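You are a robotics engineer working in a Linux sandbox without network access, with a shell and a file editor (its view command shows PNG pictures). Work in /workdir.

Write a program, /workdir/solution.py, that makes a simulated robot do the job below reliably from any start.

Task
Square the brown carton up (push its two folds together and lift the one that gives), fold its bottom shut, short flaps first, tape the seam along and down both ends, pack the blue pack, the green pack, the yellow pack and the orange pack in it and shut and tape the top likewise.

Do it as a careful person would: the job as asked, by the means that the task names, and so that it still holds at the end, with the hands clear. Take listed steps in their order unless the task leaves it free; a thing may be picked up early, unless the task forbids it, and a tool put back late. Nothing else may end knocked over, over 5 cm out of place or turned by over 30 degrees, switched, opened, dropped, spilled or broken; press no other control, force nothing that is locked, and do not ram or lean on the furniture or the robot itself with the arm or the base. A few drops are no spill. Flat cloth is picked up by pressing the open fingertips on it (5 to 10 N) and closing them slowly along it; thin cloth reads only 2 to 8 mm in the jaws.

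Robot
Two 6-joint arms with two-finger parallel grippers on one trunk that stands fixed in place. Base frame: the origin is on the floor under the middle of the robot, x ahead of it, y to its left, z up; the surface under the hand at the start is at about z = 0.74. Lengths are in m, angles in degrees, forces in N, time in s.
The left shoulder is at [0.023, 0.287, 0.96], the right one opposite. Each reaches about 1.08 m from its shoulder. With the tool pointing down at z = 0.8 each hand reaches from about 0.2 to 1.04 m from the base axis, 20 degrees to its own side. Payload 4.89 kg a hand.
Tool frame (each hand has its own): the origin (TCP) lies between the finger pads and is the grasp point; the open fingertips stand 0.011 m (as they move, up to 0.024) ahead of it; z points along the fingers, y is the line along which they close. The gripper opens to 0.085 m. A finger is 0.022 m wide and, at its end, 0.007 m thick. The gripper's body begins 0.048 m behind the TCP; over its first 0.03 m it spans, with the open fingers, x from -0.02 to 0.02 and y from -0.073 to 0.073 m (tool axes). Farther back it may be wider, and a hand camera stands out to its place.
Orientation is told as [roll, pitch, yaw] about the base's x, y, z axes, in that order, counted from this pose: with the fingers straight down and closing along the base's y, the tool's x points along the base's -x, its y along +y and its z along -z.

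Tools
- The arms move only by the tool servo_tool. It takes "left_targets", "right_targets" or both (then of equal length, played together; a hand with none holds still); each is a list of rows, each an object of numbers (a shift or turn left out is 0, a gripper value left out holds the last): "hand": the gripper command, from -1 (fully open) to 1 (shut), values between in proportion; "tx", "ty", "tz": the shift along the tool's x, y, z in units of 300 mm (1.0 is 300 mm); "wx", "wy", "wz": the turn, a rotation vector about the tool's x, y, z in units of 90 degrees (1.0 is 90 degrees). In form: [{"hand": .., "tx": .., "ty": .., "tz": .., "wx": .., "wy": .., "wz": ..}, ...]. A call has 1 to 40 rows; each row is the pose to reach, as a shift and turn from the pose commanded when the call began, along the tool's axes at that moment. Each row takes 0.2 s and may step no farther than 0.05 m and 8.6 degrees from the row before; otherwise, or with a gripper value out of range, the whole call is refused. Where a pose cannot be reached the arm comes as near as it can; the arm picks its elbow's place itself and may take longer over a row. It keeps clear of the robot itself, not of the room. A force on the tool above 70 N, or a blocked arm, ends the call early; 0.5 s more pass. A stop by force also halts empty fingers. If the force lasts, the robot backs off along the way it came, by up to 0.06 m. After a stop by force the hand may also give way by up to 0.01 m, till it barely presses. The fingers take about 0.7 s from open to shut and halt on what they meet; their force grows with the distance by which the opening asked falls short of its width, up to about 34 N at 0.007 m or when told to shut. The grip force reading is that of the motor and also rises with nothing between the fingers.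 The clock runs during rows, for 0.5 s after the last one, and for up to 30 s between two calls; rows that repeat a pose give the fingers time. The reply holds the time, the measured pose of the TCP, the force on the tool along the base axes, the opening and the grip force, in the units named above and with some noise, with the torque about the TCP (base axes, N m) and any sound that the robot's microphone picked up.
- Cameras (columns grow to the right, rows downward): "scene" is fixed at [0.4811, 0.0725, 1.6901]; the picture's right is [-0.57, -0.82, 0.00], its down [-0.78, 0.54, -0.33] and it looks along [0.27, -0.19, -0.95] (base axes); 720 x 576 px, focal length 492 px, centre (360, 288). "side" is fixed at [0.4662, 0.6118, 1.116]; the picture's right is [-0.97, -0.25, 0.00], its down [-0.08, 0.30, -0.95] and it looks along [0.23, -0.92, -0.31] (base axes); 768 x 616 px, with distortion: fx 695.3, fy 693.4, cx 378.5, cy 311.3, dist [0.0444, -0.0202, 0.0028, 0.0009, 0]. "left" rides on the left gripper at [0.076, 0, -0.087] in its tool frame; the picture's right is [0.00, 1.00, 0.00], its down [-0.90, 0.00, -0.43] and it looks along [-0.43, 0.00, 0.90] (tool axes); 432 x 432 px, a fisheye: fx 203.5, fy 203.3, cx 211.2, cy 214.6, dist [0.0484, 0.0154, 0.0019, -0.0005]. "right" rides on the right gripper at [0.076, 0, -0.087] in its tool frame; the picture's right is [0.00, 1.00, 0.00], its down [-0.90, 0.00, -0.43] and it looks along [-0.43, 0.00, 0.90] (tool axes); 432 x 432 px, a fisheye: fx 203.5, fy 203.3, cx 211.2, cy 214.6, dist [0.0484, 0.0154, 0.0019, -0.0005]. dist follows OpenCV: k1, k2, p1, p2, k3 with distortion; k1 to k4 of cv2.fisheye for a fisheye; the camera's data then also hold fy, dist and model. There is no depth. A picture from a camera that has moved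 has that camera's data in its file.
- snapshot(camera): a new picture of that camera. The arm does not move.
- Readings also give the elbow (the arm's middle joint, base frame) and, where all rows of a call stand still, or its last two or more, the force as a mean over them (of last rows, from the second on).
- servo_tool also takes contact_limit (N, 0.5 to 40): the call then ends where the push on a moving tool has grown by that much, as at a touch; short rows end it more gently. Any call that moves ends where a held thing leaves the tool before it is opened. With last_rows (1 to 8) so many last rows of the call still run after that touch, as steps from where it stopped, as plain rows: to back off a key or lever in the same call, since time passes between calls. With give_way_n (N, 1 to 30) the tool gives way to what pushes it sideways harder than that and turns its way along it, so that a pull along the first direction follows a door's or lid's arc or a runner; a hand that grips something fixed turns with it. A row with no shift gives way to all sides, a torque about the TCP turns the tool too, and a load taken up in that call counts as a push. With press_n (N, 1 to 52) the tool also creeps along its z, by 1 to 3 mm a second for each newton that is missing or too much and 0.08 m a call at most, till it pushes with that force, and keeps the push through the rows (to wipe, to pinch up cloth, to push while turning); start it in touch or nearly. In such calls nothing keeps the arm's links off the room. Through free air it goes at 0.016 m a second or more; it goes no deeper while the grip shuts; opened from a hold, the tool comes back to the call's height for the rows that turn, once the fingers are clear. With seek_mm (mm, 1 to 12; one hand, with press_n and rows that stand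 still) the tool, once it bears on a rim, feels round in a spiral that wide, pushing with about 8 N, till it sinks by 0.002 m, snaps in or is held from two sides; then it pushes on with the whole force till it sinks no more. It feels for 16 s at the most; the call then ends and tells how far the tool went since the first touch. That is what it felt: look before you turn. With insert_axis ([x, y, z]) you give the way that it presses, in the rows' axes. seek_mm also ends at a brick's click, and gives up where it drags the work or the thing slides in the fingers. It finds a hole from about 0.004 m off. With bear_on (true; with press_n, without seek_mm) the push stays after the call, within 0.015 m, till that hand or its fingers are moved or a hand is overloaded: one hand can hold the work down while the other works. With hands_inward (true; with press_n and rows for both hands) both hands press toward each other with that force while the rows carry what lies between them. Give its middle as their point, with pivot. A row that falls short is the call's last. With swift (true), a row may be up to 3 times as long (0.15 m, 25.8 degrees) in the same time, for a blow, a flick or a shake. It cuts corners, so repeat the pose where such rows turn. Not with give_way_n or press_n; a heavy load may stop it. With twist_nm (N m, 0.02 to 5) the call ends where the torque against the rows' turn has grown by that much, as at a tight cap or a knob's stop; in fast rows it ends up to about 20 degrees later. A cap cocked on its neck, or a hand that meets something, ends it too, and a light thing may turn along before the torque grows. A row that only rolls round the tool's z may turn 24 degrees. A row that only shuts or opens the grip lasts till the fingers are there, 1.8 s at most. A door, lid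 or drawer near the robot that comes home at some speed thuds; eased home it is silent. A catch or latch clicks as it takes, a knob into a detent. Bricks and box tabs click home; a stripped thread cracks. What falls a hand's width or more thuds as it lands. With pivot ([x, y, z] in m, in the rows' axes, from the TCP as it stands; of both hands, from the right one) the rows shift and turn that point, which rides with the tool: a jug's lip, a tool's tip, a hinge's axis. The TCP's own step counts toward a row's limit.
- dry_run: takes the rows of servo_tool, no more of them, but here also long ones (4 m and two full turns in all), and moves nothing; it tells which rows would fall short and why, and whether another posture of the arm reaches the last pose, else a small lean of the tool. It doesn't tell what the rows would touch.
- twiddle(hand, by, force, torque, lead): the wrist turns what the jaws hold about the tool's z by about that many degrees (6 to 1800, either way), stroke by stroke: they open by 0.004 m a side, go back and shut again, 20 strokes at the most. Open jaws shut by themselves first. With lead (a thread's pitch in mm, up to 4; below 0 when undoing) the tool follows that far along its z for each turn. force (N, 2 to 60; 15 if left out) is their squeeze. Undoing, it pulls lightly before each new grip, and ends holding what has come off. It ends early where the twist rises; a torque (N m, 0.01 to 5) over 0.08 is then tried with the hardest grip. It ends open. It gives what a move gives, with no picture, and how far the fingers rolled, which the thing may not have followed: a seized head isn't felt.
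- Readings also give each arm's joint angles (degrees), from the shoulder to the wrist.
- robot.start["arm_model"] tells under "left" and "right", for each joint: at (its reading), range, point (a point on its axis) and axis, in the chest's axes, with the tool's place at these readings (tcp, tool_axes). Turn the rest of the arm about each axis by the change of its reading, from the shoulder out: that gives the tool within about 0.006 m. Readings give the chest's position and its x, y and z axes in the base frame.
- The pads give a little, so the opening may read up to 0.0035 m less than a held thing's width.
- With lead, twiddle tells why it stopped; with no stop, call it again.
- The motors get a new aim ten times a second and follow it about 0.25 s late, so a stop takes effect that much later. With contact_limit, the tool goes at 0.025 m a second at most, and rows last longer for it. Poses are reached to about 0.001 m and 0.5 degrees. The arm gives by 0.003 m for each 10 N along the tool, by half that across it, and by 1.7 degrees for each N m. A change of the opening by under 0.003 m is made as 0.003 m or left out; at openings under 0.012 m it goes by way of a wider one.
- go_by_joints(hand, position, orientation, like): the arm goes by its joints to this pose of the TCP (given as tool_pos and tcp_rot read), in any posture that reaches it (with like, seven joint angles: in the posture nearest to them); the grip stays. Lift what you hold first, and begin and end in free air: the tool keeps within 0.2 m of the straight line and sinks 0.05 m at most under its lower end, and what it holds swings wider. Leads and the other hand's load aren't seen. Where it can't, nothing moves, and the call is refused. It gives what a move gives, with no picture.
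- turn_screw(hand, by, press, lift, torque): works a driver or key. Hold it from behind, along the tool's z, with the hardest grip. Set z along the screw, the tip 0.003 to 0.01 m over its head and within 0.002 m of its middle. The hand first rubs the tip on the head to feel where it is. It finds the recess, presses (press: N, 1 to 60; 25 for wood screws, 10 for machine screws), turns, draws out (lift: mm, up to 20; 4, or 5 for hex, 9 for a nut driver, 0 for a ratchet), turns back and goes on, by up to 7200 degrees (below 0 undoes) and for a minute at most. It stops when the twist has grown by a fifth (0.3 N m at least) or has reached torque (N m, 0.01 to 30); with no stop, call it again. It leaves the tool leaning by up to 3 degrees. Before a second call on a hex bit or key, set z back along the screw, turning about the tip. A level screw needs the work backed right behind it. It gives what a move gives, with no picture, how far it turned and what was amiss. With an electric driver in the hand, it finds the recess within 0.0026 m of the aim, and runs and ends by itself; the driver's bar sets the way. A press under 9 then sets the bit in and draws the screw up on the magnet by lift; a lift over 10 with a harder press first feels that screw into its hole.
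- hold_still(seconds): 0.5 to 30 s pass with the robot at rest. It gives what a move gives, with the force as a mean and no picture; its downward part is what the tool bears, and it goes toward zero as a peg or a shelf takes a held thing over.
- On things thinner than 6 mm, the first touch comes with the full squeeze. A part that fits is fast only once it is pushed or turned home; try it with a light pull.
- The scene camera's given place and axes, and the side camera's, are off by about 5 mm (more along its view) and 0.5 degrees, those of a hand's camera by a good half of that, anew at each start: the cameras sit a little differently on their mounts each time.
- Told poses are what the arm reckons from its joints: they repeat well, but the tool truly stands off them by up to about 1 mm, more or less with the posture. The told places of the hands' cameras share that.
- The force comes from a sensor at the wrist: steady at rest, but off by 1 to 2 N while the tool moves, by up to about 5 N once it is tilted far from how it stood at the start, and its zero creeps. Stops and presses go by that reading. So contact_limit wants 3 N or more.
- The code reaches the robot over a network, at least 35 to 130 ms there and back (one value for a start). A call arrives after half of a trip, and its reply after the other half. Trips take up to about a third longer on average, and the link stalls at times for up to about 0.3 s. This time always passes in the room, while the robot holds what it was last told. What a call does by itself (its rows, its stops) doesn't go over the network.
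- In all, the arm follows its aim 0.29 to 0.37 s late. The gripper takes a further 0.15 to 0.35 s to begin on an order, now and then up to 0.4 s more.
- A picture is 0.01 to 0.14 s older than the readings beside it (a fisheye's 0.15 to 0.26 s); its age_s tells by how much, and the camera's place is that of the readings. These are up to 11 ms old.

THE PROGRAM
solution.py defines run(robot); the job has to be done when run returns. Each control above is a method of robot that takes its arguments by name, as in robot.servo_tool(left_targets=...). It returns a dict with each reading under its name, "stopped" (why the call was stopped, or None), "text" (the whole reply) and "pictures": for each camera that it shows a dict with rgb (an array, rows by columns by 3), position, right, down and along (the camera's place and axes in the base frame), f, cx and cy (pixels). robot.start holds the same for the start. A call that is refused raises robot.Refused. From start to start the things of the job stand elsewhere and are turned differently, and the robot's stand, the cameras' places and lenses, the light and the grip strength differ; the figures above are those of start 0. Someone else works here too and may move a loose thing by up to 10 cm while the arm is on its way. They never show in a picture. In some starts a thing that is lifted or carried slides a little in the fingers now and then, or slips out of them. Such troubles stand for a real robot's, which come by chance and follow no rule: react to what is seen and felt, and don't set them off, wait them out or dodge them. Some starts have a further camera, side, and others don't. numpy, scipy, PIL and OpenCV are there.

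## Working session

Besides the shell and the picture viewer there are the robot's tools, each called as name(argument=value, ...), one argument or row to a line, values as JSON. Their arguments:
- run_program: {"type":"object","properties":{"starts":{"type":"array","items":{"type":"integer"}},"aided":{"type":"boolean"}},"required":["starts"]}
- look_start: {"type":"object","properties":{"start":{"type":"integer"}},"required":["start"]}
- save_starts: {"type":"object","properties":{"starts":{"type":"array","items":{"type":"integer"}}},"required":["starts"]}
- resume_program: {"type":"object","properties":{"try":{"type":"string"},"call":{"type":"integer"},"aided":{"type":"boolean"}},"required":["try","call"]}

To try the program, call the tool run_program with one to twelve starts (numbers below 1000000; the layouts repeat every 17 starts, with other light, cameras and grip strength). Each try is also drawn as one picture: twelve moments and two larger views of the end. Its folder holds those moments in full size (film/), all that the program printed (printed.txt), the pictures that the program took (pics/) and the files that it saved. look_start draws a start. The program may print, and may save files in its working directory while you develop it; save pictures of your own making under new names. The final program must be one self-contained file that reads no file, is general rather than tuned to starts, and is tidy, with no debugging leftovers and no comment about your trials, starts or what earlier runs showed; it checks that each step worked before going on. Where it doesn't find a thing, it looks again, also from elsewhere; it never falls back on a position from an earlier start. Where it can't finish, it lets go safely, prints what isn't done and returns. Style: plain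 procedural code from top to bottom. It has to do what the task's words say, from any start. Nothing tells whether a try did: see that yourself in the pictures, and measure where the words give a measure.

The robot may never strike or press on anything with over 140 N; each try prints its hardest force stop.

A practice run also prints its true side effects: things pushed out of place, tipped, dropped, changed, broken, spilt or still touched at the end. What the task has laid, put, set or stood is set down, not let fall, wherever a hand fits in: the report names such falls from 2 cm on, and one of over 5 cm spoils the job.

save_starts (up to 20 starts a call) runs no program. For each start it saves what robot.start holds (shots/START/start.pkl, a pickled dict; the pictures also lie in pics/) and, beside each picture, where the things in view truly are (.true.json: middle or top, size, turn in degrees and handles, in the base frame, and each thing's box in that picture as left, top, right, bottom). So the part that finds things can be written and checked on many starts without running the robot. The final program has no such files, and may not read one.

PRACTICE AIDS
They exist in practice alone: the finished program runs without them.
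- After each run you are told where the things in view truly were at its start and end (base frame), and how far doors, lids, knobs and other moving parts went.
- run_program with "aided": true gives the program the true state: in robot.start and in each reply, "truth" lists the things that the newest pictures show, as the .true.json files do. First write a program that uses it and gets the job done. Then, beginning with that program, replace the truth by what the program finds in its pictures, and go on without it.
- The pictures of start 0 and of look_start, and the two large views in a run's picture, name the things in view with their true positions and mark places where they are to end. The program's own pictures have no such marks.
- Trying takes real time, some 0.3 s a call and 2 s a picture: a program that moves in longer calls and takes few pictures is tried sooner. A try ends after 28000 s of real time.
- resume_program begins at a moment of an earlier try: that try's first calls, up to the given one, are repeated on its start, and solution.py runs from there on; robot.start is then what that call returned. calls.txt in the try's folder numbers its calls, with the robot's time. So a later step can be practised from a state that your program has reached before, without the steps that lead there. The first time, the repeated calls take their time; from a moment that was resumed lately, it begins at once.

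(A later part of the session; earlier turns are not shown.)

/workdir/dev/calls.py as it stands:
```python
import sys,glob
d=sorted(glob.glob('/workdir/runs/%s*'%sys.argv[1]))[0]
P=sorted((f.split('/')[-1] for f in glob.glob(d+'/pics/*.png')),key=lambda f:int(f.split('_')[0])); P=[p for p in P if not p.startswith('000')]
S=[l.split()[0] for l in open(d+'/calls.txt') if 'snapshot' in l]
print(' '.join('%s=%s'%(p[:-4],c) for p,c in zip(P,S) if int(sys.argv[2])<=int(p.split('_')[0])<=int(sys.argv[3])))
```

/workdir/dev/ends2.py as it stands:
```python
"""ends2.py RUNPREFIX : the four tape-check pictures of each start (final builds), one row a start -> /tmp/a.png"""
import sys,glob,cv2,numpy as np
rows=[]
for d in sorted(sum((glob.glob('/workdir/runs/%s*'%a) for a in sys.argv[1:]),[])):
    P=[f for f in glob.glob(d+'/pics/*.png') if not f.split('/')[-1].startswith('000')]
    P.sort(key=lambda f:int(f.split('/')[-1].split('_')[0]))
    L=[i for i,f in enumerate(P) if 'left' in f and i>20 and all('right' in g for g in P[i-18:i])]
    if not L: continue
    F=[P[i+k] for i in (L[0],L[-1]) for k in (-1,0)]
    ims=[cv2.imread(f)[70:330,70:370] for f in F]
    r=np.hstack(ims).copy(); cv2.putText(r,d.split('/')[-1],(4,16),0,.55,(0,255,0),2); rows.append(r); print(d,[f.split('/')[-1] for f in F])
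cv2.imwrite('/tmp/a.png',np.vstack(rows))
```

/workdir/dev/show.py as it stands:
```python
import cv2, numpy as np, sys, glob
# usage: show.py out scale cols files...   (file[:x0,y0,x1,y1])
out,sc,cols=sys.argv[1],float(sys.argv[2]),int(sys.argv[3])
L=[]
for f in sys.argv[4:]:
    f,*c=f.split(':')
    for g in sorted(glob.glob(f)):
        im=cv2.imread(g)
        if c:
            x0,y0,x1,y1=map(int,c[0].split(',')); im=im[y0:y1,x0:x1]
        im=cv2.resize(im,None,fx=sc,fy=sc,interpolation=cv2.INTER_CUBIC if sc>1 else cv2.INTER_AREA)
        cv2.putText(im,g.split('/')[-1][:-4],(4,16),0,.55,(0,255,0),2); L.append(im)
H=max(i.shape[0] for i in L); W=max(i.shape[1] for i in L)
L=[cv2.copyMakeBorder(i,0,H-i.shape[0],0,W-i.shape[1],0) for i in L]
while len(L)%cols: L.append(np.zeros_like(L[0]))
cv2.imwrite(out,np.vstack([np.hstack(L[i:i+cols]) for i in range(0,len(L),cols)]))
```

run_program(
  starts=[235,236,237,238,239,240,241,242,243,244,245,246],
)

```text
start 235: the program ran to its end; ended at 915 s after 432 calls; force stops 0; side effects: none; picture: runs/118_start235/film.png
truly, at the start (base frame, m): brown carton middle [0.733, -0.145, 0.742], turned -71.0 degrees; blue pack middle [0.748, 0.202, 0.757], turned -4.0 degrees; brown carton inside top [0.693, -0.158, 0.818], turned -71.0 degrees; green pack middle [0.728, 0.121, 0.755], turned -163.0 degrees; yellow pack middle [0.925, 0.141, 0.753], turned 13.0 degrees; orange pack middle [0.645, 0.196, 0.754], turned -100.0 degrees; brown carton back bottom flap middle [0.7, -0.315, 0.751], turned to 0.0 degrees (shut 90.0, open 0.0); brown carton right bottom flap middle [0.714, -0.342, 0.744], turned to -0.0 degrees (shut 90.0, open 0.0); brown carton front bottom flap middle [0.652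, -0.173, 0.742], turned to 0.0 degrees (shut 90.0, open 0.0); brown carton back wall middle [0.782, -0.287, 0.751], turned to 178.0 degrees (shut 90.0, open 0.0); brown carton left bottom flap middle [0.646, -0.143, 0.748], turned to 0.0 degrees (shut 90.0, open 0.0); brown carton right wall middle [0.792, -0.315, 0.744], turned to 2.0 degrees (shut 90.0, open 0.0); brown carton left wall middle [0.724, -0.116, 0.748], turned to 2.0 degrees (shut 90.0, open 0.0); brown carton back top flap middle [0.863, -0.259, 0.751], turned to 0.0 degrees (shut 90.0, open 0.0); brown carton right top flap middle [0.87, -0.288, 0.744], turned to -0.0 degrees (shut 90.0, open 0.0); red tape gun middle [0.82, -0.512, 0.769], turned 9.0 degrees
truly, at the end (base frame, m): brown carton middle [0.774, -0.044, 0.79], turned -46.0 degrees; blue pack middle [0.69, -0.062, 0.764], turned 132.0 degrees; brown carton inside top [0.719, -0.098, 0.748], turned -46.0 degrees; green pack middle [0.762, -0.142, 0.762], turned -48.0 degrees; yellow pack middle [0.757, -0.136, 0.79], turned -48.0 degrees; orange pack middle [0.689, -0.062, 0.795], turned 132.0 degrees
truly, parts that move: brown carton back bottom flap turns from 90 (shut) to 0 (open) degrees: 0 at the start, 0 to 90.4 on the way, 90 at the end; brown carton right bottom flap turns from 90 (shut) to 0 (open) degrees: -0 at the start, -0 to 93.8 on the way, 89.7 at the end; brown carton front bottom flap turns from 90 (shut) to 0 (open) degrees: 0 at the start, 0 to 90.3 on the way, 90 at the end; brown carton back wall turns from 90 (shut) to 0 (open) degrees: 178 at the start, 45 to 178 on the way, 92 at the end; brown carton left bottom flap turns from 90 (shut) to 0 (open) degrees: 0 at the start, 0 to 93 on the way, 89.7 at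 the end; brown carton right wall turns from 90 (shut) to 0 (open) degrees: 2 at the start, 2 to 135 on the way, 88 at the end; brown carton left wall turns from 90 (shut) to 0 (open) degrees: 2 at the start, 2 to 135 on the way, 88 at the end; brown carton back top flap turns from 90 (shut) to 0 (open) degrees: 0 at the start, -0.1 to 90.3 on the way, 90 at the end
The carton is packed, shut and taped.

start 236: the program ran to its end; ended at 937 s after 445 calls; force stops 0; side effects: none; picture: runs/118_start236/film.png
truly, at the start (base frame, m): brown carton middle [0.818, -0.166, 0.742], turned -67.0 degrees; blue pack middle [0.779, 0.026, 0.757], turned 110.0 degrees; brown carton inside top [0.78, -0.182, 0.818], turned -67.0 degrees; green pack middle [0.67, 0.143, 0.755], turned -121.0 degrees; yellow pack middle [0.682, -0.021, 0.753], turned -111.0 degrees; orange pack middle [0.838, 0.146, 0.754], turned 162.0 degrees; brown carton left bottom flap middle [0.731, -0.169, 0.748], turned to 0.0 degrees (shut 90.0, open 0.0); brown carton front bottom flap middle [0.739, -0.199, 0.742], turned to 0.0 degrees (shut 90.0, open 0.0); brown carton back bottom flap middle [0.796, -0.337, 0.751], turned to 0.0 degrees (shut 90.0, open 0.0); brown carton left wall middle [0.807, -0.138, 0.748], turned to 2.0 degrees (shut 90.0, open 0.0); brown carton right bottom flap middle [0.812, -0.363, 0.744], turned to -0.0 degrees (shut 90.0, open 0.0); brown carton left top flap middle [0.883, -0.106, 0.748], turned to 0.0 degrees (shut 90.0, open 0.0)
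truly, at the end (base frame, m): brown carton middle [0.772, -0.182, 0.79], turned -45.0 degrees; blue pack middle [0.682, -0.203, 0.764], turned 135.0 degrees; brown carton inside top [0.717, -0.237, 0.748], turned -45.0 degrees; green pack middle [0.754, -0.273, 0.762], turned 136.0 degrees; yellow pack middle [0.753, -0.273, 0.79], turned -45.0 degrees; orange pack middle [0.682, -0.203, 0.795], turned -45.0 degrees
truly, parts that move: brown carton left bottom flap turns from 90 (shut) to 0 (open) degrees: 0 at the start, 0 to 93.2 on the way, 89.7 at the end; brown carton front bottom flap turns from 90 (shut) to 0 (open) degrees: 0 at the start, 0 to 90.3 on the way, 90 at the end; brown carton back bottom flap turns from 90 (shut) to 0 (open) degrees: 0 at the start, 0 to 90.4 on the way, 90 at the end; brown carton left wall turns from 90 (shut) to 0 (open) degrees: 2 at the start, 2 to 135 on the way, 87.8 at the end; brown carton right bottom flap turns from 90 (shut) to 0 (open) degrees: -0 at the start, -0 to 93.3 on the way, 89.7 at the end; brown carton left top flap turns from 90 (shut) to 0 (open) degrees: 0 at the start, 0 to 91.3 on the way, 90 at the end; brown carton back wall turns from 90 (shut) to 0 (open) degrees: 178 at the start, 45 to 178 on the way, 92.2 at the end; brown carton back top flap turns from 90 (shut) to 0 (open) degrees: 0 at the start, -1.3 to 90.3 on the way, 90.1 at the end
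The carton is packed, shut and taped.

start 237: the program ran to its end; ended at 945 s after 449 calls; force stops 0; side effects: none; picture: runs/118_start237/film.png
truly, at the start (base frame, m): blue pack middle [0.665, 0.065, 0.757], turned -115.0 degrees; brown carton inside top [0.745, -0.137, 0.818], turned -69.0 degrees; green pack middle [0.795, 0.107, 0.755], turned -18.0 degrees; yellow pack middle [0.938, 0.098, 0.753], turned 48.0 degrees; orange pack middle [0.743, 0.206, 0.754], turned 43.0 degrees; brown carton back bottom flap middle [0.758, -0.293, 0.751], turned to 0.0 degrees (shut 90.0, open 0.0); brown carton right bottom flap middle [0.772, -0.32, 0.744], turned to -0.0 degrees (shut 90.0, open 0.0); brown carton front bottom flap middle [0.704, -0.153, 0.742], turned to 0.0 degrees (shut 90.0, open 0.0); brown carton left bottom flap middle [0.697, -0.124, 0.748], turned to 0.0 degrees (shut 90.0, open 0.0); brown carton back wall middle [0.838, -0.262, 0.751], turned to 178.0 degrees (shut 90.0, open 0.0); brown carton right wall middle [0.849, -0.29, 0.744], turned to 2.0 degrees (shut 90.0, open 0.0); brown carton left wall middle [0.774, -0.094, 0.748], turned to 2.0 degrees (shut 90.0, open 0.0)
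truly, at the end (base frame, m): brown carton middle [0.771, -0.11, 0.79], turned -46.0 degrees; blue pack middle [0.681, -0.132, 0.764], turned 135.0 degrees; brown carton inside top [0.716, -0.164, 0.748], turned -46.0 degrees; green pack middle [0.751, -0.201, 0.762], turned -45.0 degrees; yellow pack middle [0.751, -0.202, 0.79], turned 135.0 degrees; orange pack middle [0.678, -0.13, 0.795], turned 135.0 degrees
truly, parts that move: brown carton back bottom flap turns from 90 (shut) to 0 (open) degrees: 0 at the start, 0 to 90.4 on the way, 90 at the end; brown carton right bottom flap turns from 90 (shut) to 0 (open) degrees: -0 at the start, -0 to 93.7 on the way, 89.7 at the end; brown carton front bottom flap turns from 90 (shut) to 0 (open) degrees: 0 at the start, 0 to 90.3 on the way, 90 at the end; brown carton left bottom flap turns from 90 (shut) to 0 (open) degrees: 0 at the start, 0 to 93.4 on the way, 89.7 at the end; brown carton back wall turns from 90 (shut) to 0 (open) degrees: 178 at the start, 45 to 178 on the way, 91.9 at the end; brown carton right wall turns from 90 (shut) to 0 (open) degrees: 2 at the start, 2 to 135 on the way, 88.1 at the end; brown carton left wall turns from 90 (shut) to 0 (open) degrees: 2 at the start, 2 to 135 on the way, 88.1 at the end; brown carton back top flap turns from 90 (shut) to 0 (open) degrees: 0 at the start, -1.4 to 90.3 on the way, 90 at the end
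The carton is packed, shut and taped.

start 238: the program ran to its end; ended at 990 s after 470 calls; force stops 0; side effects: none; picture: runs/118_start238/film.png
truly, at the start (base frame, m): blue pack middle [0.623, 0.027, 0.757], turned -38.0 degrees; brown carton inside top [0.741, -0.217, 0.818], turned -101.0 degrees; green pack middle [0.771, -0.018, 0.755], turned 150.0 degrees; yellow pack middle [0.85, 0.106, 0.753], turned -177.0 degrees; orange pack middle [0.859, 0.014, 0.754], turned 99.0 degrees; brown carton back bottom flap middle [0.67, -0.356, 0.751], turned to 0.0 degrees (shut 90.0, open 0.0); brown carton right bottom flap middle [0.668, -0.386, 0.744], turned to -0.0 degrees (shut 90.0, open 0.0); brown carton front bottom flap middle [0.698, -0.208, 0.742], turned to 0.0 degrees (shut 90.0, open 0.0); brown carton back wall middle [0.755, -0.372, 0.751], turned to 178.0 degrees (shut 90.0, open 0.0); brown carton left bottom flap middle [0.707, -0.179, 0.748], turned to 0.0 degrees (shut 90.0, open 0.0); brown carton right wall middle [0.749, -0.401, 0.744], turned to 2.0 degrees (shut 90.0, open 0.0); brown carton left wall middle [0.788, -0.195, 0.748], turned to 2.0 degrees (shut 90.0, open 0.0); brown carton back top flap middle [0.839, -0.388, 0.751], turned to 0.0 degrees (shut 90.0, open 0.0); brown carton right top flap middle [0.83, -0.417, 0.744], turned to -0.0 degrees (shut 90.0, open 0.0); brown carton front top flap middle [0.867, -0.24, 0.742], turned to 0.0 degrees (shut 90.0, open 0.0); brown carton left top flap middle [0.869, -0.21, 0.748], turned to 0.0 degrees (shut 90.0, open 0.0)
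truly, at the end (base frame, m): brown carton middle [0.766, -0.145, 0.79], turned -45.0 degrees; blue pack middle [0.679, -0.162, 0.764], turned 133.0 degrees; brown carton inside top [0.711, -0.199, 0.748], turned -45.0 degrees; green pack middle [0.745, -0.232, 0.762], turned 133.0 degrees; yellow pack middle [0.747, -0.234, 0.79], turned 133.0 degrees; orange pack middle [0.681, -0.163, 0.795], turned 133.0 degrees
truly, parts that move: brown carton back bottom flap turns from 90 (shut) to 0 (open) degrees: 0 at the start, 0 to 90.6 on the way, 90 at the end; brown carton right bottom flap turns from 90 (shut) to 0 (open) degrees: -0 at the start, -0 to 94.2 on the way, 89.7 at the end; brown carton front bottom flap turns from 90 (shut) to 0 (open) degrees: 0 at the start, 0 to 90.3 on the way, 90 at the end; brown carton back wall turns from 90 (shut) to 0 (open) degrees: 178 at the start, 45 to 178 on the way, 90.7 at the end; brown carton left bottom flap turns from 90 (shut) to 0 (open) degrees: 0 at the start, 0 to 93.5 on the way, 89.7 at the end; brown carton right wall turns from 90 (shut) to 0 (open) degrees: 2 at the start, 2 to 135 on the way, 89.3 at the end; brown carton left wall turns from 90 (shut) to 0 (open) degrees: 2 at the start, 2 to 135 on the way, 89.3 at the end; brown carton back top flap turns from 90 (shut) to 0 (open) degrees: 0 at the start, 0 to 90.3 on the way, 90.1 at the end
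Trying to pack the green pack: the green pack has slipped out of the fingers.
Trying to pack the yellow pack: the yellow pack is not between the fingers.
The carton is packed, shut and taped.

start 239: the program ran to its end; ended at 1037 s after 488 calls; force stops 0; side effects: none; picture: runs/118_start239/film.png
truly, at the start (base frame, m): brown carton middle [0.769, -0.147, 0.742], turned -72.0 degrees; blue pack middle [0.76, 0.042, 0.757], turned -166.0 degrees; brown carton inside top [0.729, -0.16, 0.818], turned -72.0 degrees; green pack middle [0.863, 0.034, 0.755], turned 162.0 degrees; yellow pack middle [0.898, 0.149, 0.753], turned 161.0 degrees; orange pack middle [0.761, 0.16, 0.754], turned 49.0 degrees; brown carton back bottom flap middle [0.735, -0.316, 0.751], turned to 0.0 degrees (shut 90.0, open 0.0); brown carton right bottom flap middle [0.748, -0.343, 0.744], turned to -0.0 degrees (shut 90.0, open 0.0); brown carton front bottom flap middle [0.687, -0.174, 0.742], turned to 0.0 degrees (shut 90.0, open 0.0); brown carton back wall middle [0.816, -0.289, 0.751], turned to 178.0 degrees (shut 90.0, open 0.0); brown carton right wall middle [0.826, -0.318, 0.744], turned to 2.0 degrees (shut 90.0, open 0.0); brown carton left bottom flap middle [0.681, -0.144, 0.748], turned to 0.0 degrees (shut 90.0, open 0.0); brown carton left wall middle [0.76, -0.118, 0.748], turned to 2.0 degrees (shut 90.0, open 0.0); brown carton back top flap middle [0.898, -0.262, 0.751], turned to 0.0 degrees (shut 90.0, open 0.0); brown carton right top flap middle [0.904, -0.291, 0.744], turned to -0.0 degrees (shut 90.0, open 0.0); red tape gun middle [0.865, -0.531, 0.769], turned 2.0 degrees
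truly, at the end (base frame, m): brown carton middle [0.822, -0.135, 0.79], turned -46.0 degrees; blue pack middle [0.735, -0.154, 0.764], turned 135.0 degrees; brown carton inside top [0.767, -0.189, 0.748], turned -46.0 degrees; green pack middle [0.803, -0.223, 0.762], turned 135.0 degrees; yellow pack middle [0.803, -0.224, 0.79], turned 135.0 degrees; orange pack middle [0.737, -0.157, 0.795], turned 135.0 degrees
truly, parts that move: brown carton back bottom flap turns from 90 (shut) to 0 (open) degrees: 0 at the start, -1.5 to 90.4 on the way, 90 at the end; brown carton right bottom flap turns from 90 (shut) to 0 (open) degrees: -0 at the start, -0 to 94.2 on the way, 89.7 at the end; brown carton front bottom flap turns from 90 (shut) to 0 (open) degrees: 0 at the start, -1.5 to 90.3 on the way, 90 at the end; brown carton back wall turns from 90 (shut) to 0 (open) degrees: 178 at the start, 45 to 178 on the way, 92.5 at the end; brown carton right wall turns from 90 (shut) to 0 (open) degrees: 2 at the start, 2 to 135 on the way, 87.5 at the end; brown carton left bottom flap turns from 90 (shut) to 0 (open) degrees: 0 at the start, 0 to 93.8 on the way, 89.7 at the end; brown carton left wall turns from 90 (shut) to 0 (open) degrees: 2 at the start, 2 to 135 on the way, 87.5 at the end; brown carton back top flap turns from 90 (shut) to 0 (open) degrees: 0 at the start, -1.1 to 90.3 on the way, 90.1 at the end
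Trying to pack the yellow pack: the yellow pack is not between the fingers.
The carton is packed, shut and taped.

start 240: the program ran to its end; ended at 903 s after 435 calls; force stops 0; side effects: none; picture: runs/118_start240/film.png
truly, at the start (base frame, m): brown carton middle [0.828, -0.089, 0.742], turned -109.0 degrees; blue pack middle [0.656, 0.085, 0.757], turned -68.0 degrees; brown carton inside top [0.789, -0.075, 0.818], turned -109.0 degrees; green pack middle [0.884, 0.115, 0.755], turned -31.0 degrees; yellow pack middle [0.748, 0.169, 0.753], turned 111.0 degrees; orange pack middle [0.655, 0.175, 0.754], turned 11.0 degrees; red tape gun middle [0.778, -0.44, 0.769], turned 32.0 degrees; brown carton right bottom flap middle [0.691, -0.231, 0.744], turned to -0.0 degrees (shut 90.0, open 0.0); brown carton back wall middle [0.778, -0.23, 0.751], turned to 178.0 degrees (shut 90.0, open 0.0); brown carton back bottom flap middle [0.697, -0.201, 0.751], turned to 0.0 degrees (shut 90.0, open 0.0); brown carton back top flap middle [0.86, -0.259, 0.751], turned to 0.0 degrees (shut 90.0, open 0.0); brown carton front bottom flap middle [0.747, -0.06, 0.742], turned to 0.0 degrees (shut 90.0, open 0.0); brown carton left wall middle [0.838, -0.06, 0.748], turned to 2.0 degrees (shut 90.0, open 0.0); brown carton left bottom flap middle [0.761, -0.033, 0.748], turned to 0.0 degrees (shut 90.0, open 0.0); brown carton front top flap middle [0.91, -0.117, 0.742], turned to 0.0 degrees (shut 90.0, open 0.0); brown carton left top flap middle [0.916, -0.088, 0.748], turned to 0.0 degrees (shut 90.0, open 0.0)
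truly, at the end (base frame, m): brown carton middle [0.765, -0.084, 0.79], turned -45.0 degrees; blue pack middle [0.677, -0.103, 0.764], turned 135.0 degrees; brown carton inside top [0.711, -0.138, 0.748], turned -45.0 degrees; green pack middle [0.75, -0.176, 0.762], turned -45.0 degrees; yellow pack middle [0.749, -0.174, 0.79], turned 135.0 degrees; orange pack middle [0.679, -0.104, 0.795], turned -45.0 degrees
truly, parts that move: brown carton right bottom flap turns from 90 (shut) to 0 (open) degrees: -0 at the start, -0 to 94.4 on the way, 89.7 at the end; brown carton back wall turns from 90 (shut) to 0 (open) degrees: 178 at the start, 45 to 178 on the way, 91.5 at the end; brown carton back bottom flap turns from 90 (shut) to 0 (open) degrees: 0 at the start, 0 to 90.5 on the way, 90 at the end; brown carton back top flap turns from 90 (shut) to 0 (open) degrees: 0 at the start, -0.9 to 90.3 on the way, 90.1 at the end; brown carton front bottom flap turns from 90 (shut) to 0 (open) degrees: 0 at the start, 0 to 90.3 on the way, 90 at the end; brown carton left wall turns from 90 (shut) to 0 (open) degrees: 2 at the start, 2 to 135 on the way, 88.5 at the end; brown carton left bottom flap turns from 90 (shut) to 0 (open) degrees: 0 at the start, 0 to 93.6 on the way, 89.7 at the end; brown carton front top flap turns from 90 (shut) to 0 (open) degrees: 0 at the start, 0 to 90.4 on the way, 90.2 at the end
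The carton is packed, shut and taped.

start 241: the program ran to its end; ended at 950 s after 469 calls; force stops 0; side effects: none; picture: runs/118_start241/film.png
truly, at the start (base frame, m): brown carton middle [0.714, -0.076, 0.742], turned -88.0 degrees; blue pack middle [0.682, 0.174, 0.757], turned -83.0 degrees; brown carton inside top [0.672, -0.077, 0.818], turned -88.0 degrees; green pack middle [0.806, 0.1, 0.755], turned 136.0 degrees; yellow pack middle [0.885, 0.236, 0.753], turned -180.0 degrees; orange pack middle [0.774, 0.201, 0.754], turned 86.0 degrees; brown carton back bottom flap middle [0.633, -0.229, 0.751], turned to 0.0 degrees (shut 90.0, open 0.0); brown carton right bottom flap middle [0.638, -0.259, 0.744], turned to -0.0 degrees (shut 90.0, open 0.0); brown carton back wall middle [0.72, -0.226, 0.751], turned to 178.0 degrees (shut 90.0, open 0.0); brown carton front bottom flap middle [0.628, -0.079, 0.742], turned to 0.0 degrees (shut 90.0, open 0.0); brown carton left bottom flap middle [0.631, -0.049, 0.748], turned to 0.0 degrees (shut 90.0, open 0.0); brown carton left wall middle [0.713, -0.046, 0.748], turned to 2.0 degrees (shut 90.0, open 0.0); brown carton back top flap middle [0.806, -0.222, 0.751], turned to 0.0 degrees (shut 90.0, open 0.0)
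truly, at the end (base frame, m): brown carton middle [0.769, -0.041, 0.79], turned -45.0 degrees; blue pack middle [0.681, -0.063, 0.764], turned 136.0 degrees; brown carton inside top [0.714, -0.095, 0.748], turned -45.0 degrees; green pack middle [0.751, -0.133, 0.762], turned 135.0 degrees; yellow pack middle [0.754, -0.135, 0.79], turned 136.0 degrees; orange pack middle [0.679, -0.063, 0.795], turned -44.0 degrees
truly, parts that move: brown carton back bottom flap turns from 90 (shut) to 0 (open) degrees: 0 at the start, -0.5 to 90.4 on the way, 90 at the end; brown carton right bottom flap turns from 90 (shut) to 0 (open) degrees: -0 at the start, -0 to 94 on the way, 89.7 at the end; brown carton back wall turns from 90 (shut) to 0 (open) degrees: 178 at the start, 45 to 178 on the way, 92.5 at the end; brown carton front bottom flap turns from 90 (shut) to 0 (open) degrees: 0 at the start, -1.5 to 90.3 on the way, 90 at the end; brown carton left bottom flap turns from 90 (shut) to 0 (open) degrees: 0 at the start, 0 to 93.7 on the way, 89.7 at the end; brown carton left wall turns from 90 (shut) to 0 (open) degrees: 2 at the start, 2 to 135 on the way, 87.5 at the end; brown carton back top flap turns from 90 (shut) to 0 (open) degrees: 0 at the start, -1.3 to 90.3 on the way, 90.1 at the end; brown carton front top flap turns from 90 (shut) to 0 (open) degrees: 0 at the start, 0 to 90.4 on the way, 90.3 at the end
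Trying to pack the yellow pack: the yellow pack has slipped out of the fingers.
Picking the tape gun up: the tape gun has slipped out of the fingers.
The carton is packed, shut and taped.

start 242: the program ran to its end; ended at 1245 s after 602 calls; force stops 0; side effects: none; picture: runs/118_start242/film.png
truly, at the start (base frame, m): brown carton middle [0.854, -0.108, 0.742], turned -84.0 degrees; blue pack middle [0.705, 0.086, 0.757], turned -6.0 degrees; brown carton inside top [0.812, -0.112, 0.818], turned -84.0 degrees; green pack middle [0.814, 0.116, 0.755], turned -61.0 degrees; yellow pack middle [0.924, 0.195, 0.753], turned -68.0 degrees; orange pack middle [0.722, 0.224, 0.754], turned -47.0 degrees; brown carton back bottom flap middle [0.783, -0.266, 0.751], turned to 0.0 degrees (shut 90.0, open 0.0); brown carton right bottom flap middle [0.79, -0.296, 0.744], turned to -0.0 degrees (shut 90.0, open 0.0); brown carton front bottom flap middle [0.768, -0.117, 0.742], turned to 0.0 degrees (shut 90.0, open 0.0); brown carton left bottom flap middle [0.769, -0.087, 0.748], turned to 0.0 degrees (shut 90.0, open 0.0); brown carton back wall middle [0.869, -0.257, 0.751], turned to 178.0 degrees (shut 90.0, open 0.0); brown carton right wall middle [0.872, -0.288, 0.744], turned to 2.0 degrees (shut 90.0, open 0.0); brown carton left wall middle [0.851, -0.078, 0.748], turned to 2.0 degrees (shut 90.0, open 0.0)
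truly, at the end (base frame, m): brown carton middle [0.821, -0.08, 0.79], turned -46.0 degrees; blue pack middle [0.731, -0.099, 0.764], turned -45.0 degrees; brown carton inside top [0.765, -0.133, 0.748], turned -46.0 degrees; green pack middle [0.802, -0.17, 0.762], turned -45.0 degrees; yellow pack middle [0.804, -0.17, 0.79], turned -45.0 degrees; orange pack middle [0.733, -0.101, 0.795], turned 135.0 degrees
truly, parts that move: brown carton back bottom flap turns from 90 (shut) to 0 (open) degrees: 0 at the start, 0 to 90.4 on the way, 90 at the end; brown carton right bottom flap turns from 90 (shut) to 0 (open) degrees: -0 at the start, -0 to 94.7 on the way, 89.7 at the end; brown carton front bottom flap turns from 90 (shut) to 0 (open) degrees: 0 at the start, -0.3 to 90.3 on the way, 90 at the end; brown carton left bottom flap turns from 90 (shut) to 0 (open) degrees: 0 at the start, 0 to 93.5 on the way, 89.7 at the end; brown carton back wall turns from 90 (shut) to 0 (open) degrees: 178 at the start, 45 to 178 on the way, 92.2 at the end; brown carton right wall turns from 90 (shut) to 0 (open) degrees: 2 at the start, 2 to 135 on the way, 87.8 at the end; brown carton left wall turns from 90 (shut) to 0 (open) degrees: 2 at the start, 2 to 135 on the way, 87.8 at the end; brown carton back top flap turns from 90 (shut) to 0 (open) degrees: 0 at the start, 0 to 90.3 on the way, 90.1 at the end
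Trying to shut and tape its top: the tape does not follow the roller.
The carton is packed, shut and taped.

start 243: the program ran to its end; ended at 882 s after 430 calls; force stops 0; side effects: none; picture: runs/118_start243/film.png
truly, at the start (base frame, m): brown carton middle [0.726, -0.178, 0.742], turned -70.0 degrees; blue pack middle [0.934, 0.125, 0.757], turned -163.0 degrees; brown carton inside top [0.686, -0.192, 0.818], turned -70.0 degrees; green pack middle [0.799, 0.041, 0.755], turned -58.0 degrees; yellow pack middle [0.83, 0.149, 0.753], turned 53.0 degrees; orange pack middle [0.681, 0.13, 0.754], turned -102.0 degrees; brown carton front bottom flap middle [0.645, -0.208, 0.742], turned to 0.0 degrees (shut 90.0, open 0.0); brown carton left bottom flap middle [0.638, -0.178, 0.748], turned to 0.0 degrees (shut 90.0, open 0.0); brown carton back bottom flap middle [0.697, -0.348, 0.751], turned to 0.0 degrees (shut 90.0, open 0.0); brown carton right bottom flap middle [0.711, -0.375, 0.744], turned to -0.0 degrees (shut 90.0, open 0.0); brown carton left wall middle [0.715, -0.149, 0.748], turned to 2.0 degrees (shut 90.0, open 0.0); brown carton back wall middle [0.778, -0.318, 0.751], turned to 178.0 degrees (shut 90.0, open 0.0); brown carton right wall middle [0.788, -0.347, 0.744], turned to 2.0 degrees (shut 90.0, open 0.0); brown carton left top flap middle [0.793, -0.121, 0.748], turned to 0.0 degrees (shut 90.0, open 0.0); brown carton front top flap middle [0.807, -0.148, 0.742], turned to 0.0 degrees (shut 90.0, open 0.0); brown carton back top flap middle [0.859, -0.288, 0.751], turned to 0.0 degrees (shut 90.0, open 0.0)
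truly, at the end (base frame, m): brown carton middle [0.771, -0.061, 0.79], turned -46.0 degrees; blue pack middle [0.682, -0.079, 0.764], turned -45.0 degrees; brown carton inside top [0.715, -0.114, 0.748], turned -46.0 degrees; green pack middle [0.75, -0.149, 0.762], turned -45.0 degrees; yellow pack middle [0.751, -0.15, 0.79], turned -45.0 degrees; orange pack middle [0.684, -0.081, 0.795], turned 134.0 degrees
truly, parts that move: brown carton front bottom flap turns from 90 (shut) to 0 (open) degrees: 0 at the start, 0 to 90.3 on the way, 90 at the end; brown carton left bottom flap turns from 90 (shut) to 0 (open) degrees: 0 at the start, 0 to 94.1 on the way, 89.7 at the end; brown carton back bottom flap turns from 90 (shut) to 0 (open) degrees: 0 at the start, 0 to 90.5 on the way, 90 at the end; brown carton right bottom flap turns from 90 (shut) to 0 (open) degrees: -0 at the start, -0 to 94.2 on the way, 89.7 at the end; brown carton left wall turns from 90 (shut) to 0 (open) degrees: 2 at the start, 2 to 135 on the way, 88 at the end; brown carton back wall turns from 90 (shut) to 0 (open) degrees: 178 at the start, 45 to 178 on the way, 92 at the end; brown carton right wall turns from 90 (shut) to 0 (open) degrees: 2 at the start, 2 to 135 on the way, 88 at the end; brown carton left top flap turns from 90 (shut) to 0 (open) degrees: 0 at the start, 0 to 92.6 on the way, 89.9 at the end
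The carton is packed, shut and taped.

start 244: the program ran to its end; ended at 903 s after 433 calls; force stops 0; side effects: none; picture: runs/118_start244/film.png
truly, at the start (base frame, m): brown carton middle [0.837, -0.238, 0.742], turned -132.0 degrees; blue pack middle [0.857, -0.03, 0.757], turned 163.0 degrees; brown carton inside top [0.806, -0.21, 0.818], turned -132.0 degrees; green pack middle [0.805, 0.066, 0.755], turned 44.0 degrees; yellow pack middle [0.918, 0.086, 0.753], turned 163.0 degrees; orange pack middle [0.661, 0.107, 0.754], turned 87.0 degrees; brown carton back bottom flap middle [0.672, -0.291, 0.751], turned to 0.0 degrees (shut 90.0, open 0.0); brown carton right bottom flap middle [0.655, -0.315, 0.744], turned to -0.0 degrees (shut 90.0, open 0.0); brown carton back wall middle [0.736, -0.349, 0.751], turned to 178.0 degrees (shut 90.0, open 0.0); brown carton front bottom flap middle [0.773, -0.18, 0.742], turned to 0.0 degrees (shut 90.0, open 0.0); brown carton back top flap middle [0.799, -0.407, 0.751], turned to 0.0 degrees (shut 90.0, open 0.0); brown carton left bottom flap middle [0.796, -0.16, 0.748], turned to 0.0 degrees (shut 90.0, open 0.0); brown carton left wall middle [0.857, -0.216, 0.748], turned to 2.0 degrees (shut 90.0, open 0.0); brown carton front top flap middle [0.901, -0.296, 0.742], turned to 0.0 degrees (shut 90.0, open 0.0); brown carton left top flap middle [0.918, -0.272, 0.748], turned to 0.0 degrees (shut 90.0, open 0.0)
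truly, at the end (base frame, m): brown carton middle [0.771, -0.084, 0.79], turned -45.0 degrees; blue pack middle [0.691, -0.101, 0.764], turned -51.0 degrees; brown carton inside top [0.716, -0.138, 0.748], turned -45.0 degrees; green pack middle [0.751, -0.174, 0.762], turned 129.0 degrees; yellow pack middle [0.753, -0.177, 0.79], turned 130.0 degrees; orange pack middle [0.69, -0.101, 0.795], turned 130.0 degrees
truly, parts that move: brown carton back bottom flap turns from 90 (shut) to 0 (open) degrees: 0 at the start, 0 to 90.4 on the way, 90 at the end; brown carton right bottom flap turns from 90 (shut) to 0 (open) degrees: -0 at the start, -0 to 94.1 on the way, 89.7 at the end; brown carton back wall turns from 90 (shut) to 0 (open) degrees: 178 at the start, 45 to 178 on the way, 91.9 at the end; brown carton front bottom flap turns from 90 (shut) to 0 (open) degrees: 0 at the start, 0 to 90.3 on the way, 90 at the end; brown carton back top flap turns from 90 (shut) to 0 (open) degrees: 0 at the start, -0.2 to 90.3 on the way, 90 at the end; brown carton left bottom flap turns from 90 (shut) to 0 (open) degrees: 0 at the start, 0 to 93.5 on the way, 89.7 at the end; brown carton left wall turns from 90 (shut) to 0 (open) degrees: 2 at the start, 2 to 135 on the way, 88.1 at the end; brown carton front top flap turns from 90 (shut) to 0 (open) degrees: 0 at the start, -1.4 to 90.4 on the way, 90.3 at the end
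The carton is packed, shut and taped.

start 245: the program ran to its end; ended at 1247 s after 547 calls; force stops 0; side effects: none; picture: runs/118_start245/film.png
truly, at the start (base frame, m): brown carton middle [0.876, -0.182, 0.742], turned -74.0 degrees; blue pack middle [0.805, 0.122, 0.757], turned 61.0 degrees; brown carton inside top [0.836, -0.193, 0.818], turned -74.0 degrees; green pack middle [0.864, 0.014, 0.755], turned 45.0 degrees; yellow pack middle [0.916, 0.112, 0.753], turned -76.0 degrees; orange pack middle [1.002, 0.0, 0.754], turned -66.0 degrees; brown carton back bottom flap middle [0.834, -0.349, 0.751], turned to 0.0 degrees (shut 90.0, open 0.0); brown carton right bottom flap middle [0.846, -0.377, 0.744], turned to -0.0 degrees (shut 90.0, open 0.0); brown carton front bottom flap middle [0.793, -0.205, 0.742], turned to 0.0 degrees (shut 90.0, open 0.0); brown carton left bottom flap middle [0.789, -0.175, 0.748], turned to 0.0 degrees (shut 90.0, open 0.0); brown carton back wall middle [0.917, -0.326, 0.751], turned to 178.0 degrees (shut 90.0, open 0.0); brown carton right wall middle [0.926, -0.355, 0.744], turned to 2.0 degrees (shut 90.0, open 0.0); brown carton left wall middle [0.868, -0.153, 0.748], turned to 2.0 degrees (shut 90.0, open 0.0)
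truly, at the end (base frame, m): brown carton middle [0.871, -0.13, 0.79], turned -46.0 degrees; blue pack middle [0.782, -0.149, 0.764], turned 134.0 degrees; brown carton inside top [0.815, -0.184, 0.748], turned -46.0 degrees; green pack middle [0.853, -0.224, 0.762], turned 134.0 degrees; yellow pack middle [0.853, -0.223, 0.79], turned -46.0 degrees; orange pack middle [0.783, -0.15, 0.795], turned 135.0 degrees
truly, parts that move: brown carton back bottom flap turns from 90 (shut) to 0 (open) degrees: 0 at the start, 0 to 90.4 on the way, 90 at the end; brown carton right bottom flap turns from 90 (shut) to 0 (open) degrees: -0 at the start, -0 to 93.8 on the way, 89.7 at the end; brown carton front bottom flap turns from 90 (shut) to 0 (open) degrees: 0 at the start, 0 to 90.3 on the way, 90 at the end; brown carton left bottom flap turns from 90 (shut) to 0 (open) degrees: 0 at the start, 0 to 93.3 on the way, 89.7 at the end; brown carton back wall turns from 90 (shut) to 0 (open) degrees: 178 at the start, 45 to 178 on the way, 92.5 at the end; brown carton right wall turns from 90 (shut) to 0 (open) degrees: 2 at the start, 2 to 135 on the way, 87.5 at the end; brown carton left wall turns from 90 (shut) to 0 (open) degrees: 2 at the start, 2 to 135 on the way, 87.5 at the end; brown carton back top flap turns from 90 (shut) to 0 (open) degrees: 0 at the start, -0.8 to 90.3 on the way, 90.1 at the end
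Trying to pack the green pack: the green pack has slipped out of the fingers.
Trying to pack the yellow pack: the yellow pack is not between the fingers.
The carton is packed, shut and taped.

start 246: the program ran to its end; ended at 920 s after 432 calls; force stops 0; side effects: none; picture: runs/118_start246/film.png
truly, at the start (base frame, m): brown carton middle [0.712, -0.146, 0.742], turned -68.0 degrees; blue pack middle [0.622, 0.172, 0.757], turned -162.0 degrees; brown carton inside top [0.673, -0.161, 0.818], turned -68.0 degrees; green pack middle [0.869, 0.078, 0.755], turned -129.0 degrees; yellow pack middle [0.765, 0.087, 0.753], turned -147.0 degrees; orange pack middle [0.78, 0.195, 0.754], turned -38.0 degrees; brown carton back bottom flap middle [0.688, -0.317, 0.751], turned to 0.0 degrees (shut 90.0, open 0.0); brown carton front bottom flap middle [0.632, -0.178, 0.742], turned to 0.0 degrees (shut 90.0, open 0.0); brown carton left bottom flap middle [0.624, -0.149, 0.748], turned to 0.0 degrees (shut 90.0, open 0.0); brown carton right bottom flap middle [0.703, -0.343, 0.744], turned to -0.0 degrees (shut 90.0, open 0.0); brown carton back wall middle [0.768, -0.284, 0.751], turned to 178.0 degrees (shut 90.0, open 0.0); brown carton left wall middle [0.7, -0.118, 0.748], turned to 2.0 degrees (shut 90.0, open 0.0); brown carton right wall middle [0.78, -0.312, 0.744], turned to 2.0 degrees (shut 90.0, open 0.0); brown carton back top flap middle [0.848, -0.252, 0.751], turned to 0.0 degrees (shut 90.0, open 0.0); brown carton front top flap middle [0.792, -0.113, 0.742], turned to 0.0 degrees (shut 90.0, open 0.0); brown carton left top flap middle [0.777, -0.087, 0.748], turned to 0.0 degrees (shut 90.0, open 0.0)
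truly, at the end (base frame, m): brown carton middle [0.765, -0.044, 0.79], turned -45.0 degrees; blue pack middle [0.678, -0.067, 0.764], turned -45.0 degrees; brown carton inside top [0.711, -0.098, 0.748], turned -45.0 degrees; green pack middle [0.747, -0.136, 0.762], turned 135.0 degrees; yellow pack middle [0.75, -0.138, 0.79], turned -45.0 degrees; orange pack middle [0.678, -0.065, 0.795], turned 136.0 degrees
truly, parts that move: brown carton back bottom flap turns from 90 (shut) to 0 (open) degrees: 0 at the start, 0 to 90.5 on the way, 90 at the end; brown carton front bottom flap turns from 90 (shut) to 0 (open) degrees: 0 at the start, 0 to 90.3 on the way, 90 at the end; brown carton left bottom flap turns from 90 (shut) to 0 (open) degrees: 0 at the start, 0 to 93.1 on the way, 89.7 at the end; brown carton right bottom flap turns from 90 (shut) to 0 (open) degrees: -0 at the start, -0 to 93.6 on the way, 89.7 at the end; brown carton back wall turns from 90 (shut) to 0 (open) degrees: 178 at the start, 45 to 178 on the way, 91.6 at the end; brown carton left wall turns from 90 (shut) to 0 (open) degrees: 2 at the start, 2 to 135 on the way, 88.4 at the end; brown carton right wall turns from 90 (shut) to 0 (open) degrees: 2 at the start, 2 to 135 on the way, 88.4 at the end; brown carton back top flap turns from 90 (shut) to 0 (open) degrees: 0 at the start, -0.6 to 90.3 on the way, 90.1 at the end
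The carton is packed, shut and taped.
```

```bash
cd /workdir; python3 dev/ends2.py 118 >/dev/null; python3 -c "
import cv2
im=cv2.imread('/tmp/a.png'); h=im.shape[0]//2
cv2.imwrite('/tmp/a1.png',im[:h]); cv2.imwrite('/tmp/a2.png',im[h:])"; python3 dev/calls.py 118_start242 470 680
```

```text
472_right=421 474_right=423 476_right=425 479_right=427 483_right=431 485_right=433 489_right=437 491_right=439 493_right=441 507_right=455 509_right=457 511_right=459 515_right=463 523_right=470 532_right=479 559_right=505 561_right=507 563_right=509 565_right=511 567_right=513 569_right=515 575_right=521 578_right=524 581_right=526 583_right=528 585_right=530 590_right=535 592_right=537 595_right=540 597_right=542 600_right=545 610_right=555 613_right=558 615_right=560 618_right=563 620_right=565 622_right=567 630_right=574 632_right=576 634_right=578 636_right=580 638_right=582 644_right=588 650_right=594 652_right=596 654_right=598 657_left=601
```

View /tmp/a1.png

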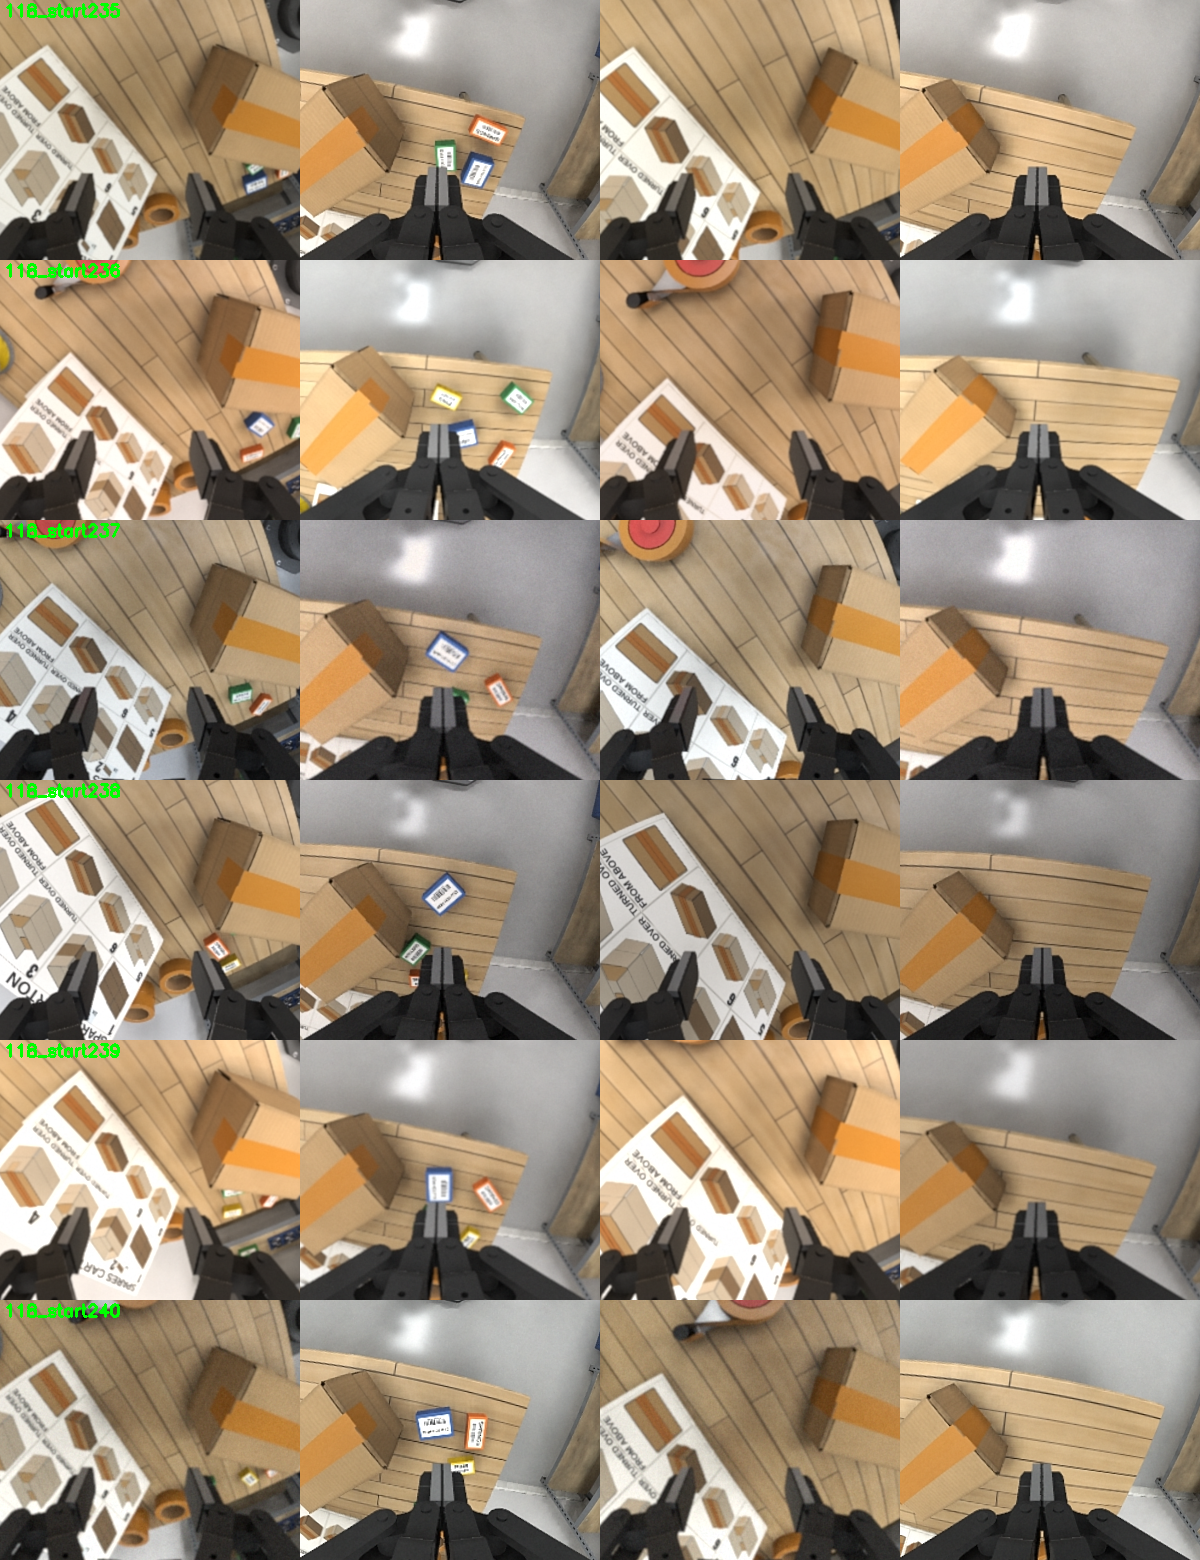

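View /tmp/a2.png

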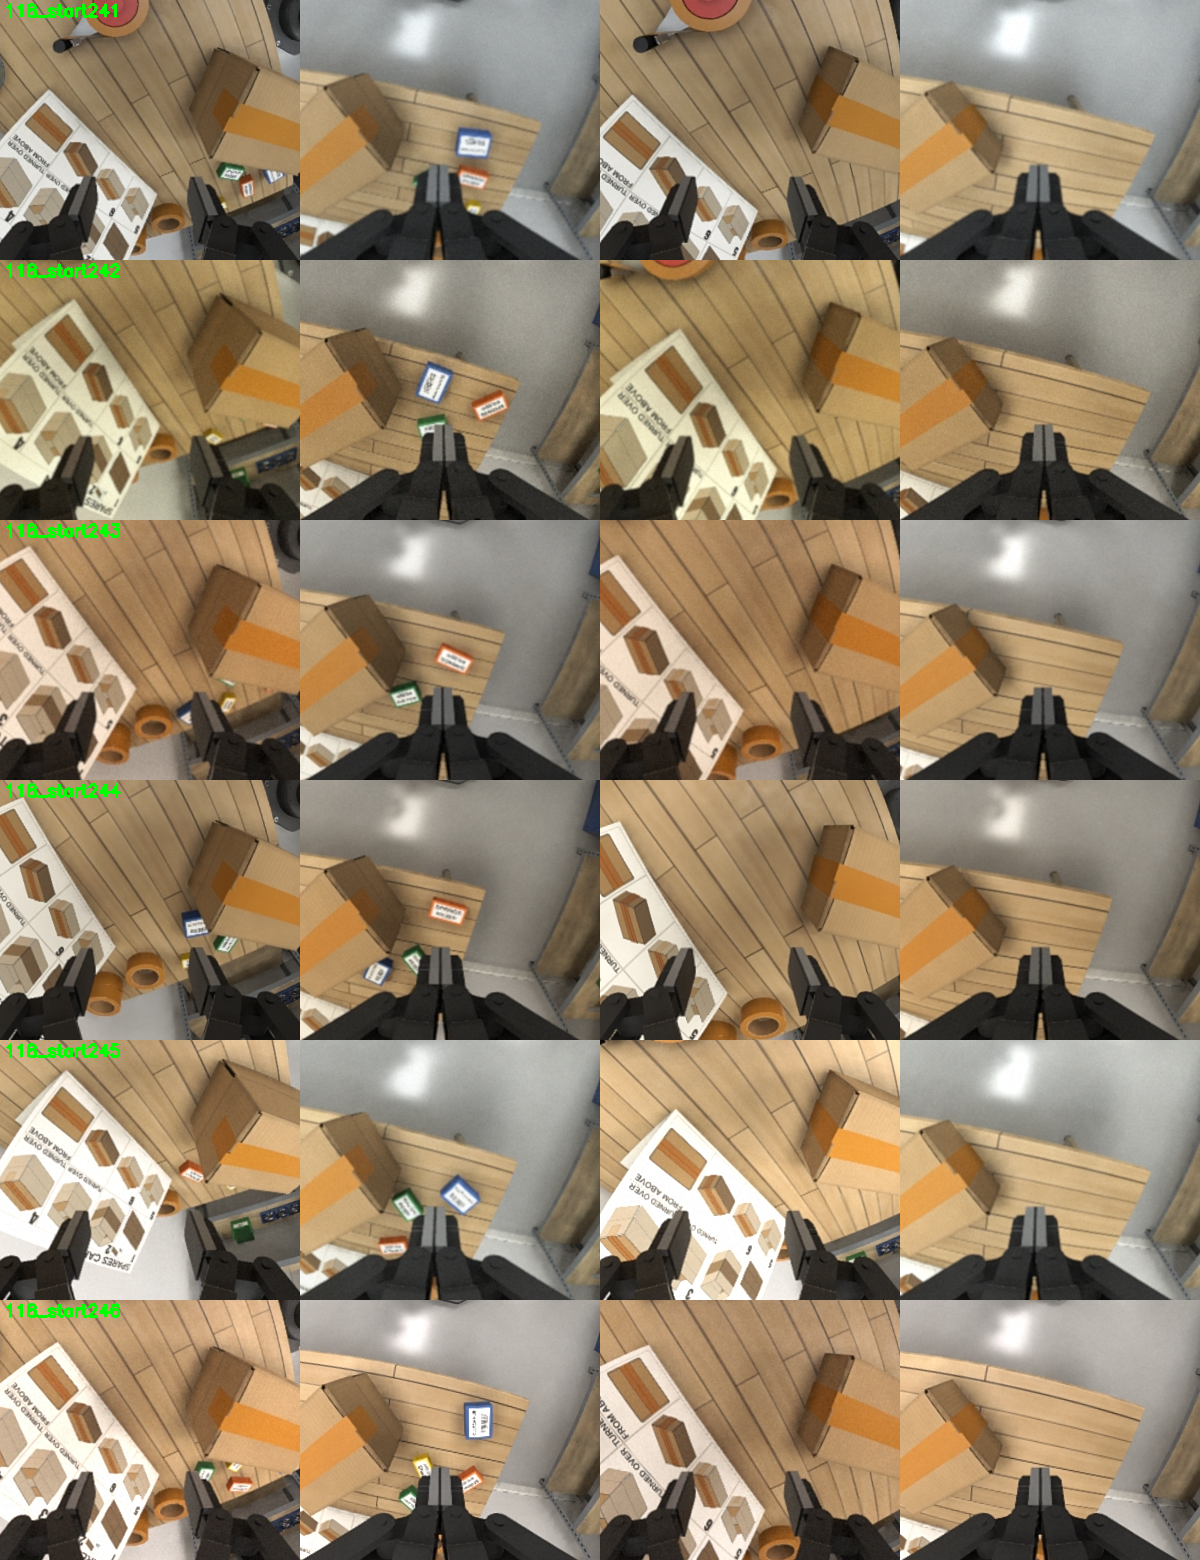

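```bash
cd /workdir; cd runs/118_start242/pics && python3 /workdir/dev/show.py /tmp/b.png 0.8 4 {511,515,523,532,559,652,654}_right.png 657_left.png; cd /workdir; python3 dev/ends2.py 107 | cut -c1-30 | tr '\n' ' '; python3 -c "
import cv2,numpy as np
im=cv2.imread('/tmp/a.png'); n=im.shape[0]//260
R=[im[i*260:(i+1)*260] for i in range(n)]
while len(R)%2: R.append(np.zeros_like(R[0]))
o=np.vstack([np.hstack(R[i:i+2]) for i in range(0,len(R),2)]); cv2.imwrite('/tmp/a1.png',cv2.resize(o,None,fx=.7,fy=.7,interpolation=cv2.INTER_AREA))"; cmp solution.py dev/final_118.py && cmp solution.py runs/118_start246/solution.py && echo same
```

```text
/workdir/runs/107_start208 ['2 /workdir/runs/107_start209 ['2 /workdir/runs/107_start210 ['2 /workdir/runs/107_start211 ['2 /workdir/runs/107_start212 ['2 /workdir/runs/107_start213 ['2 /workdir/runs/107_start214 ['2 /workdir/runs/107_start215 ['2 /workdir/runs/107_start216 ['2 /workdir/runs/107_start217 ['2 /workdir/runs/107_start218 ['2 same
```

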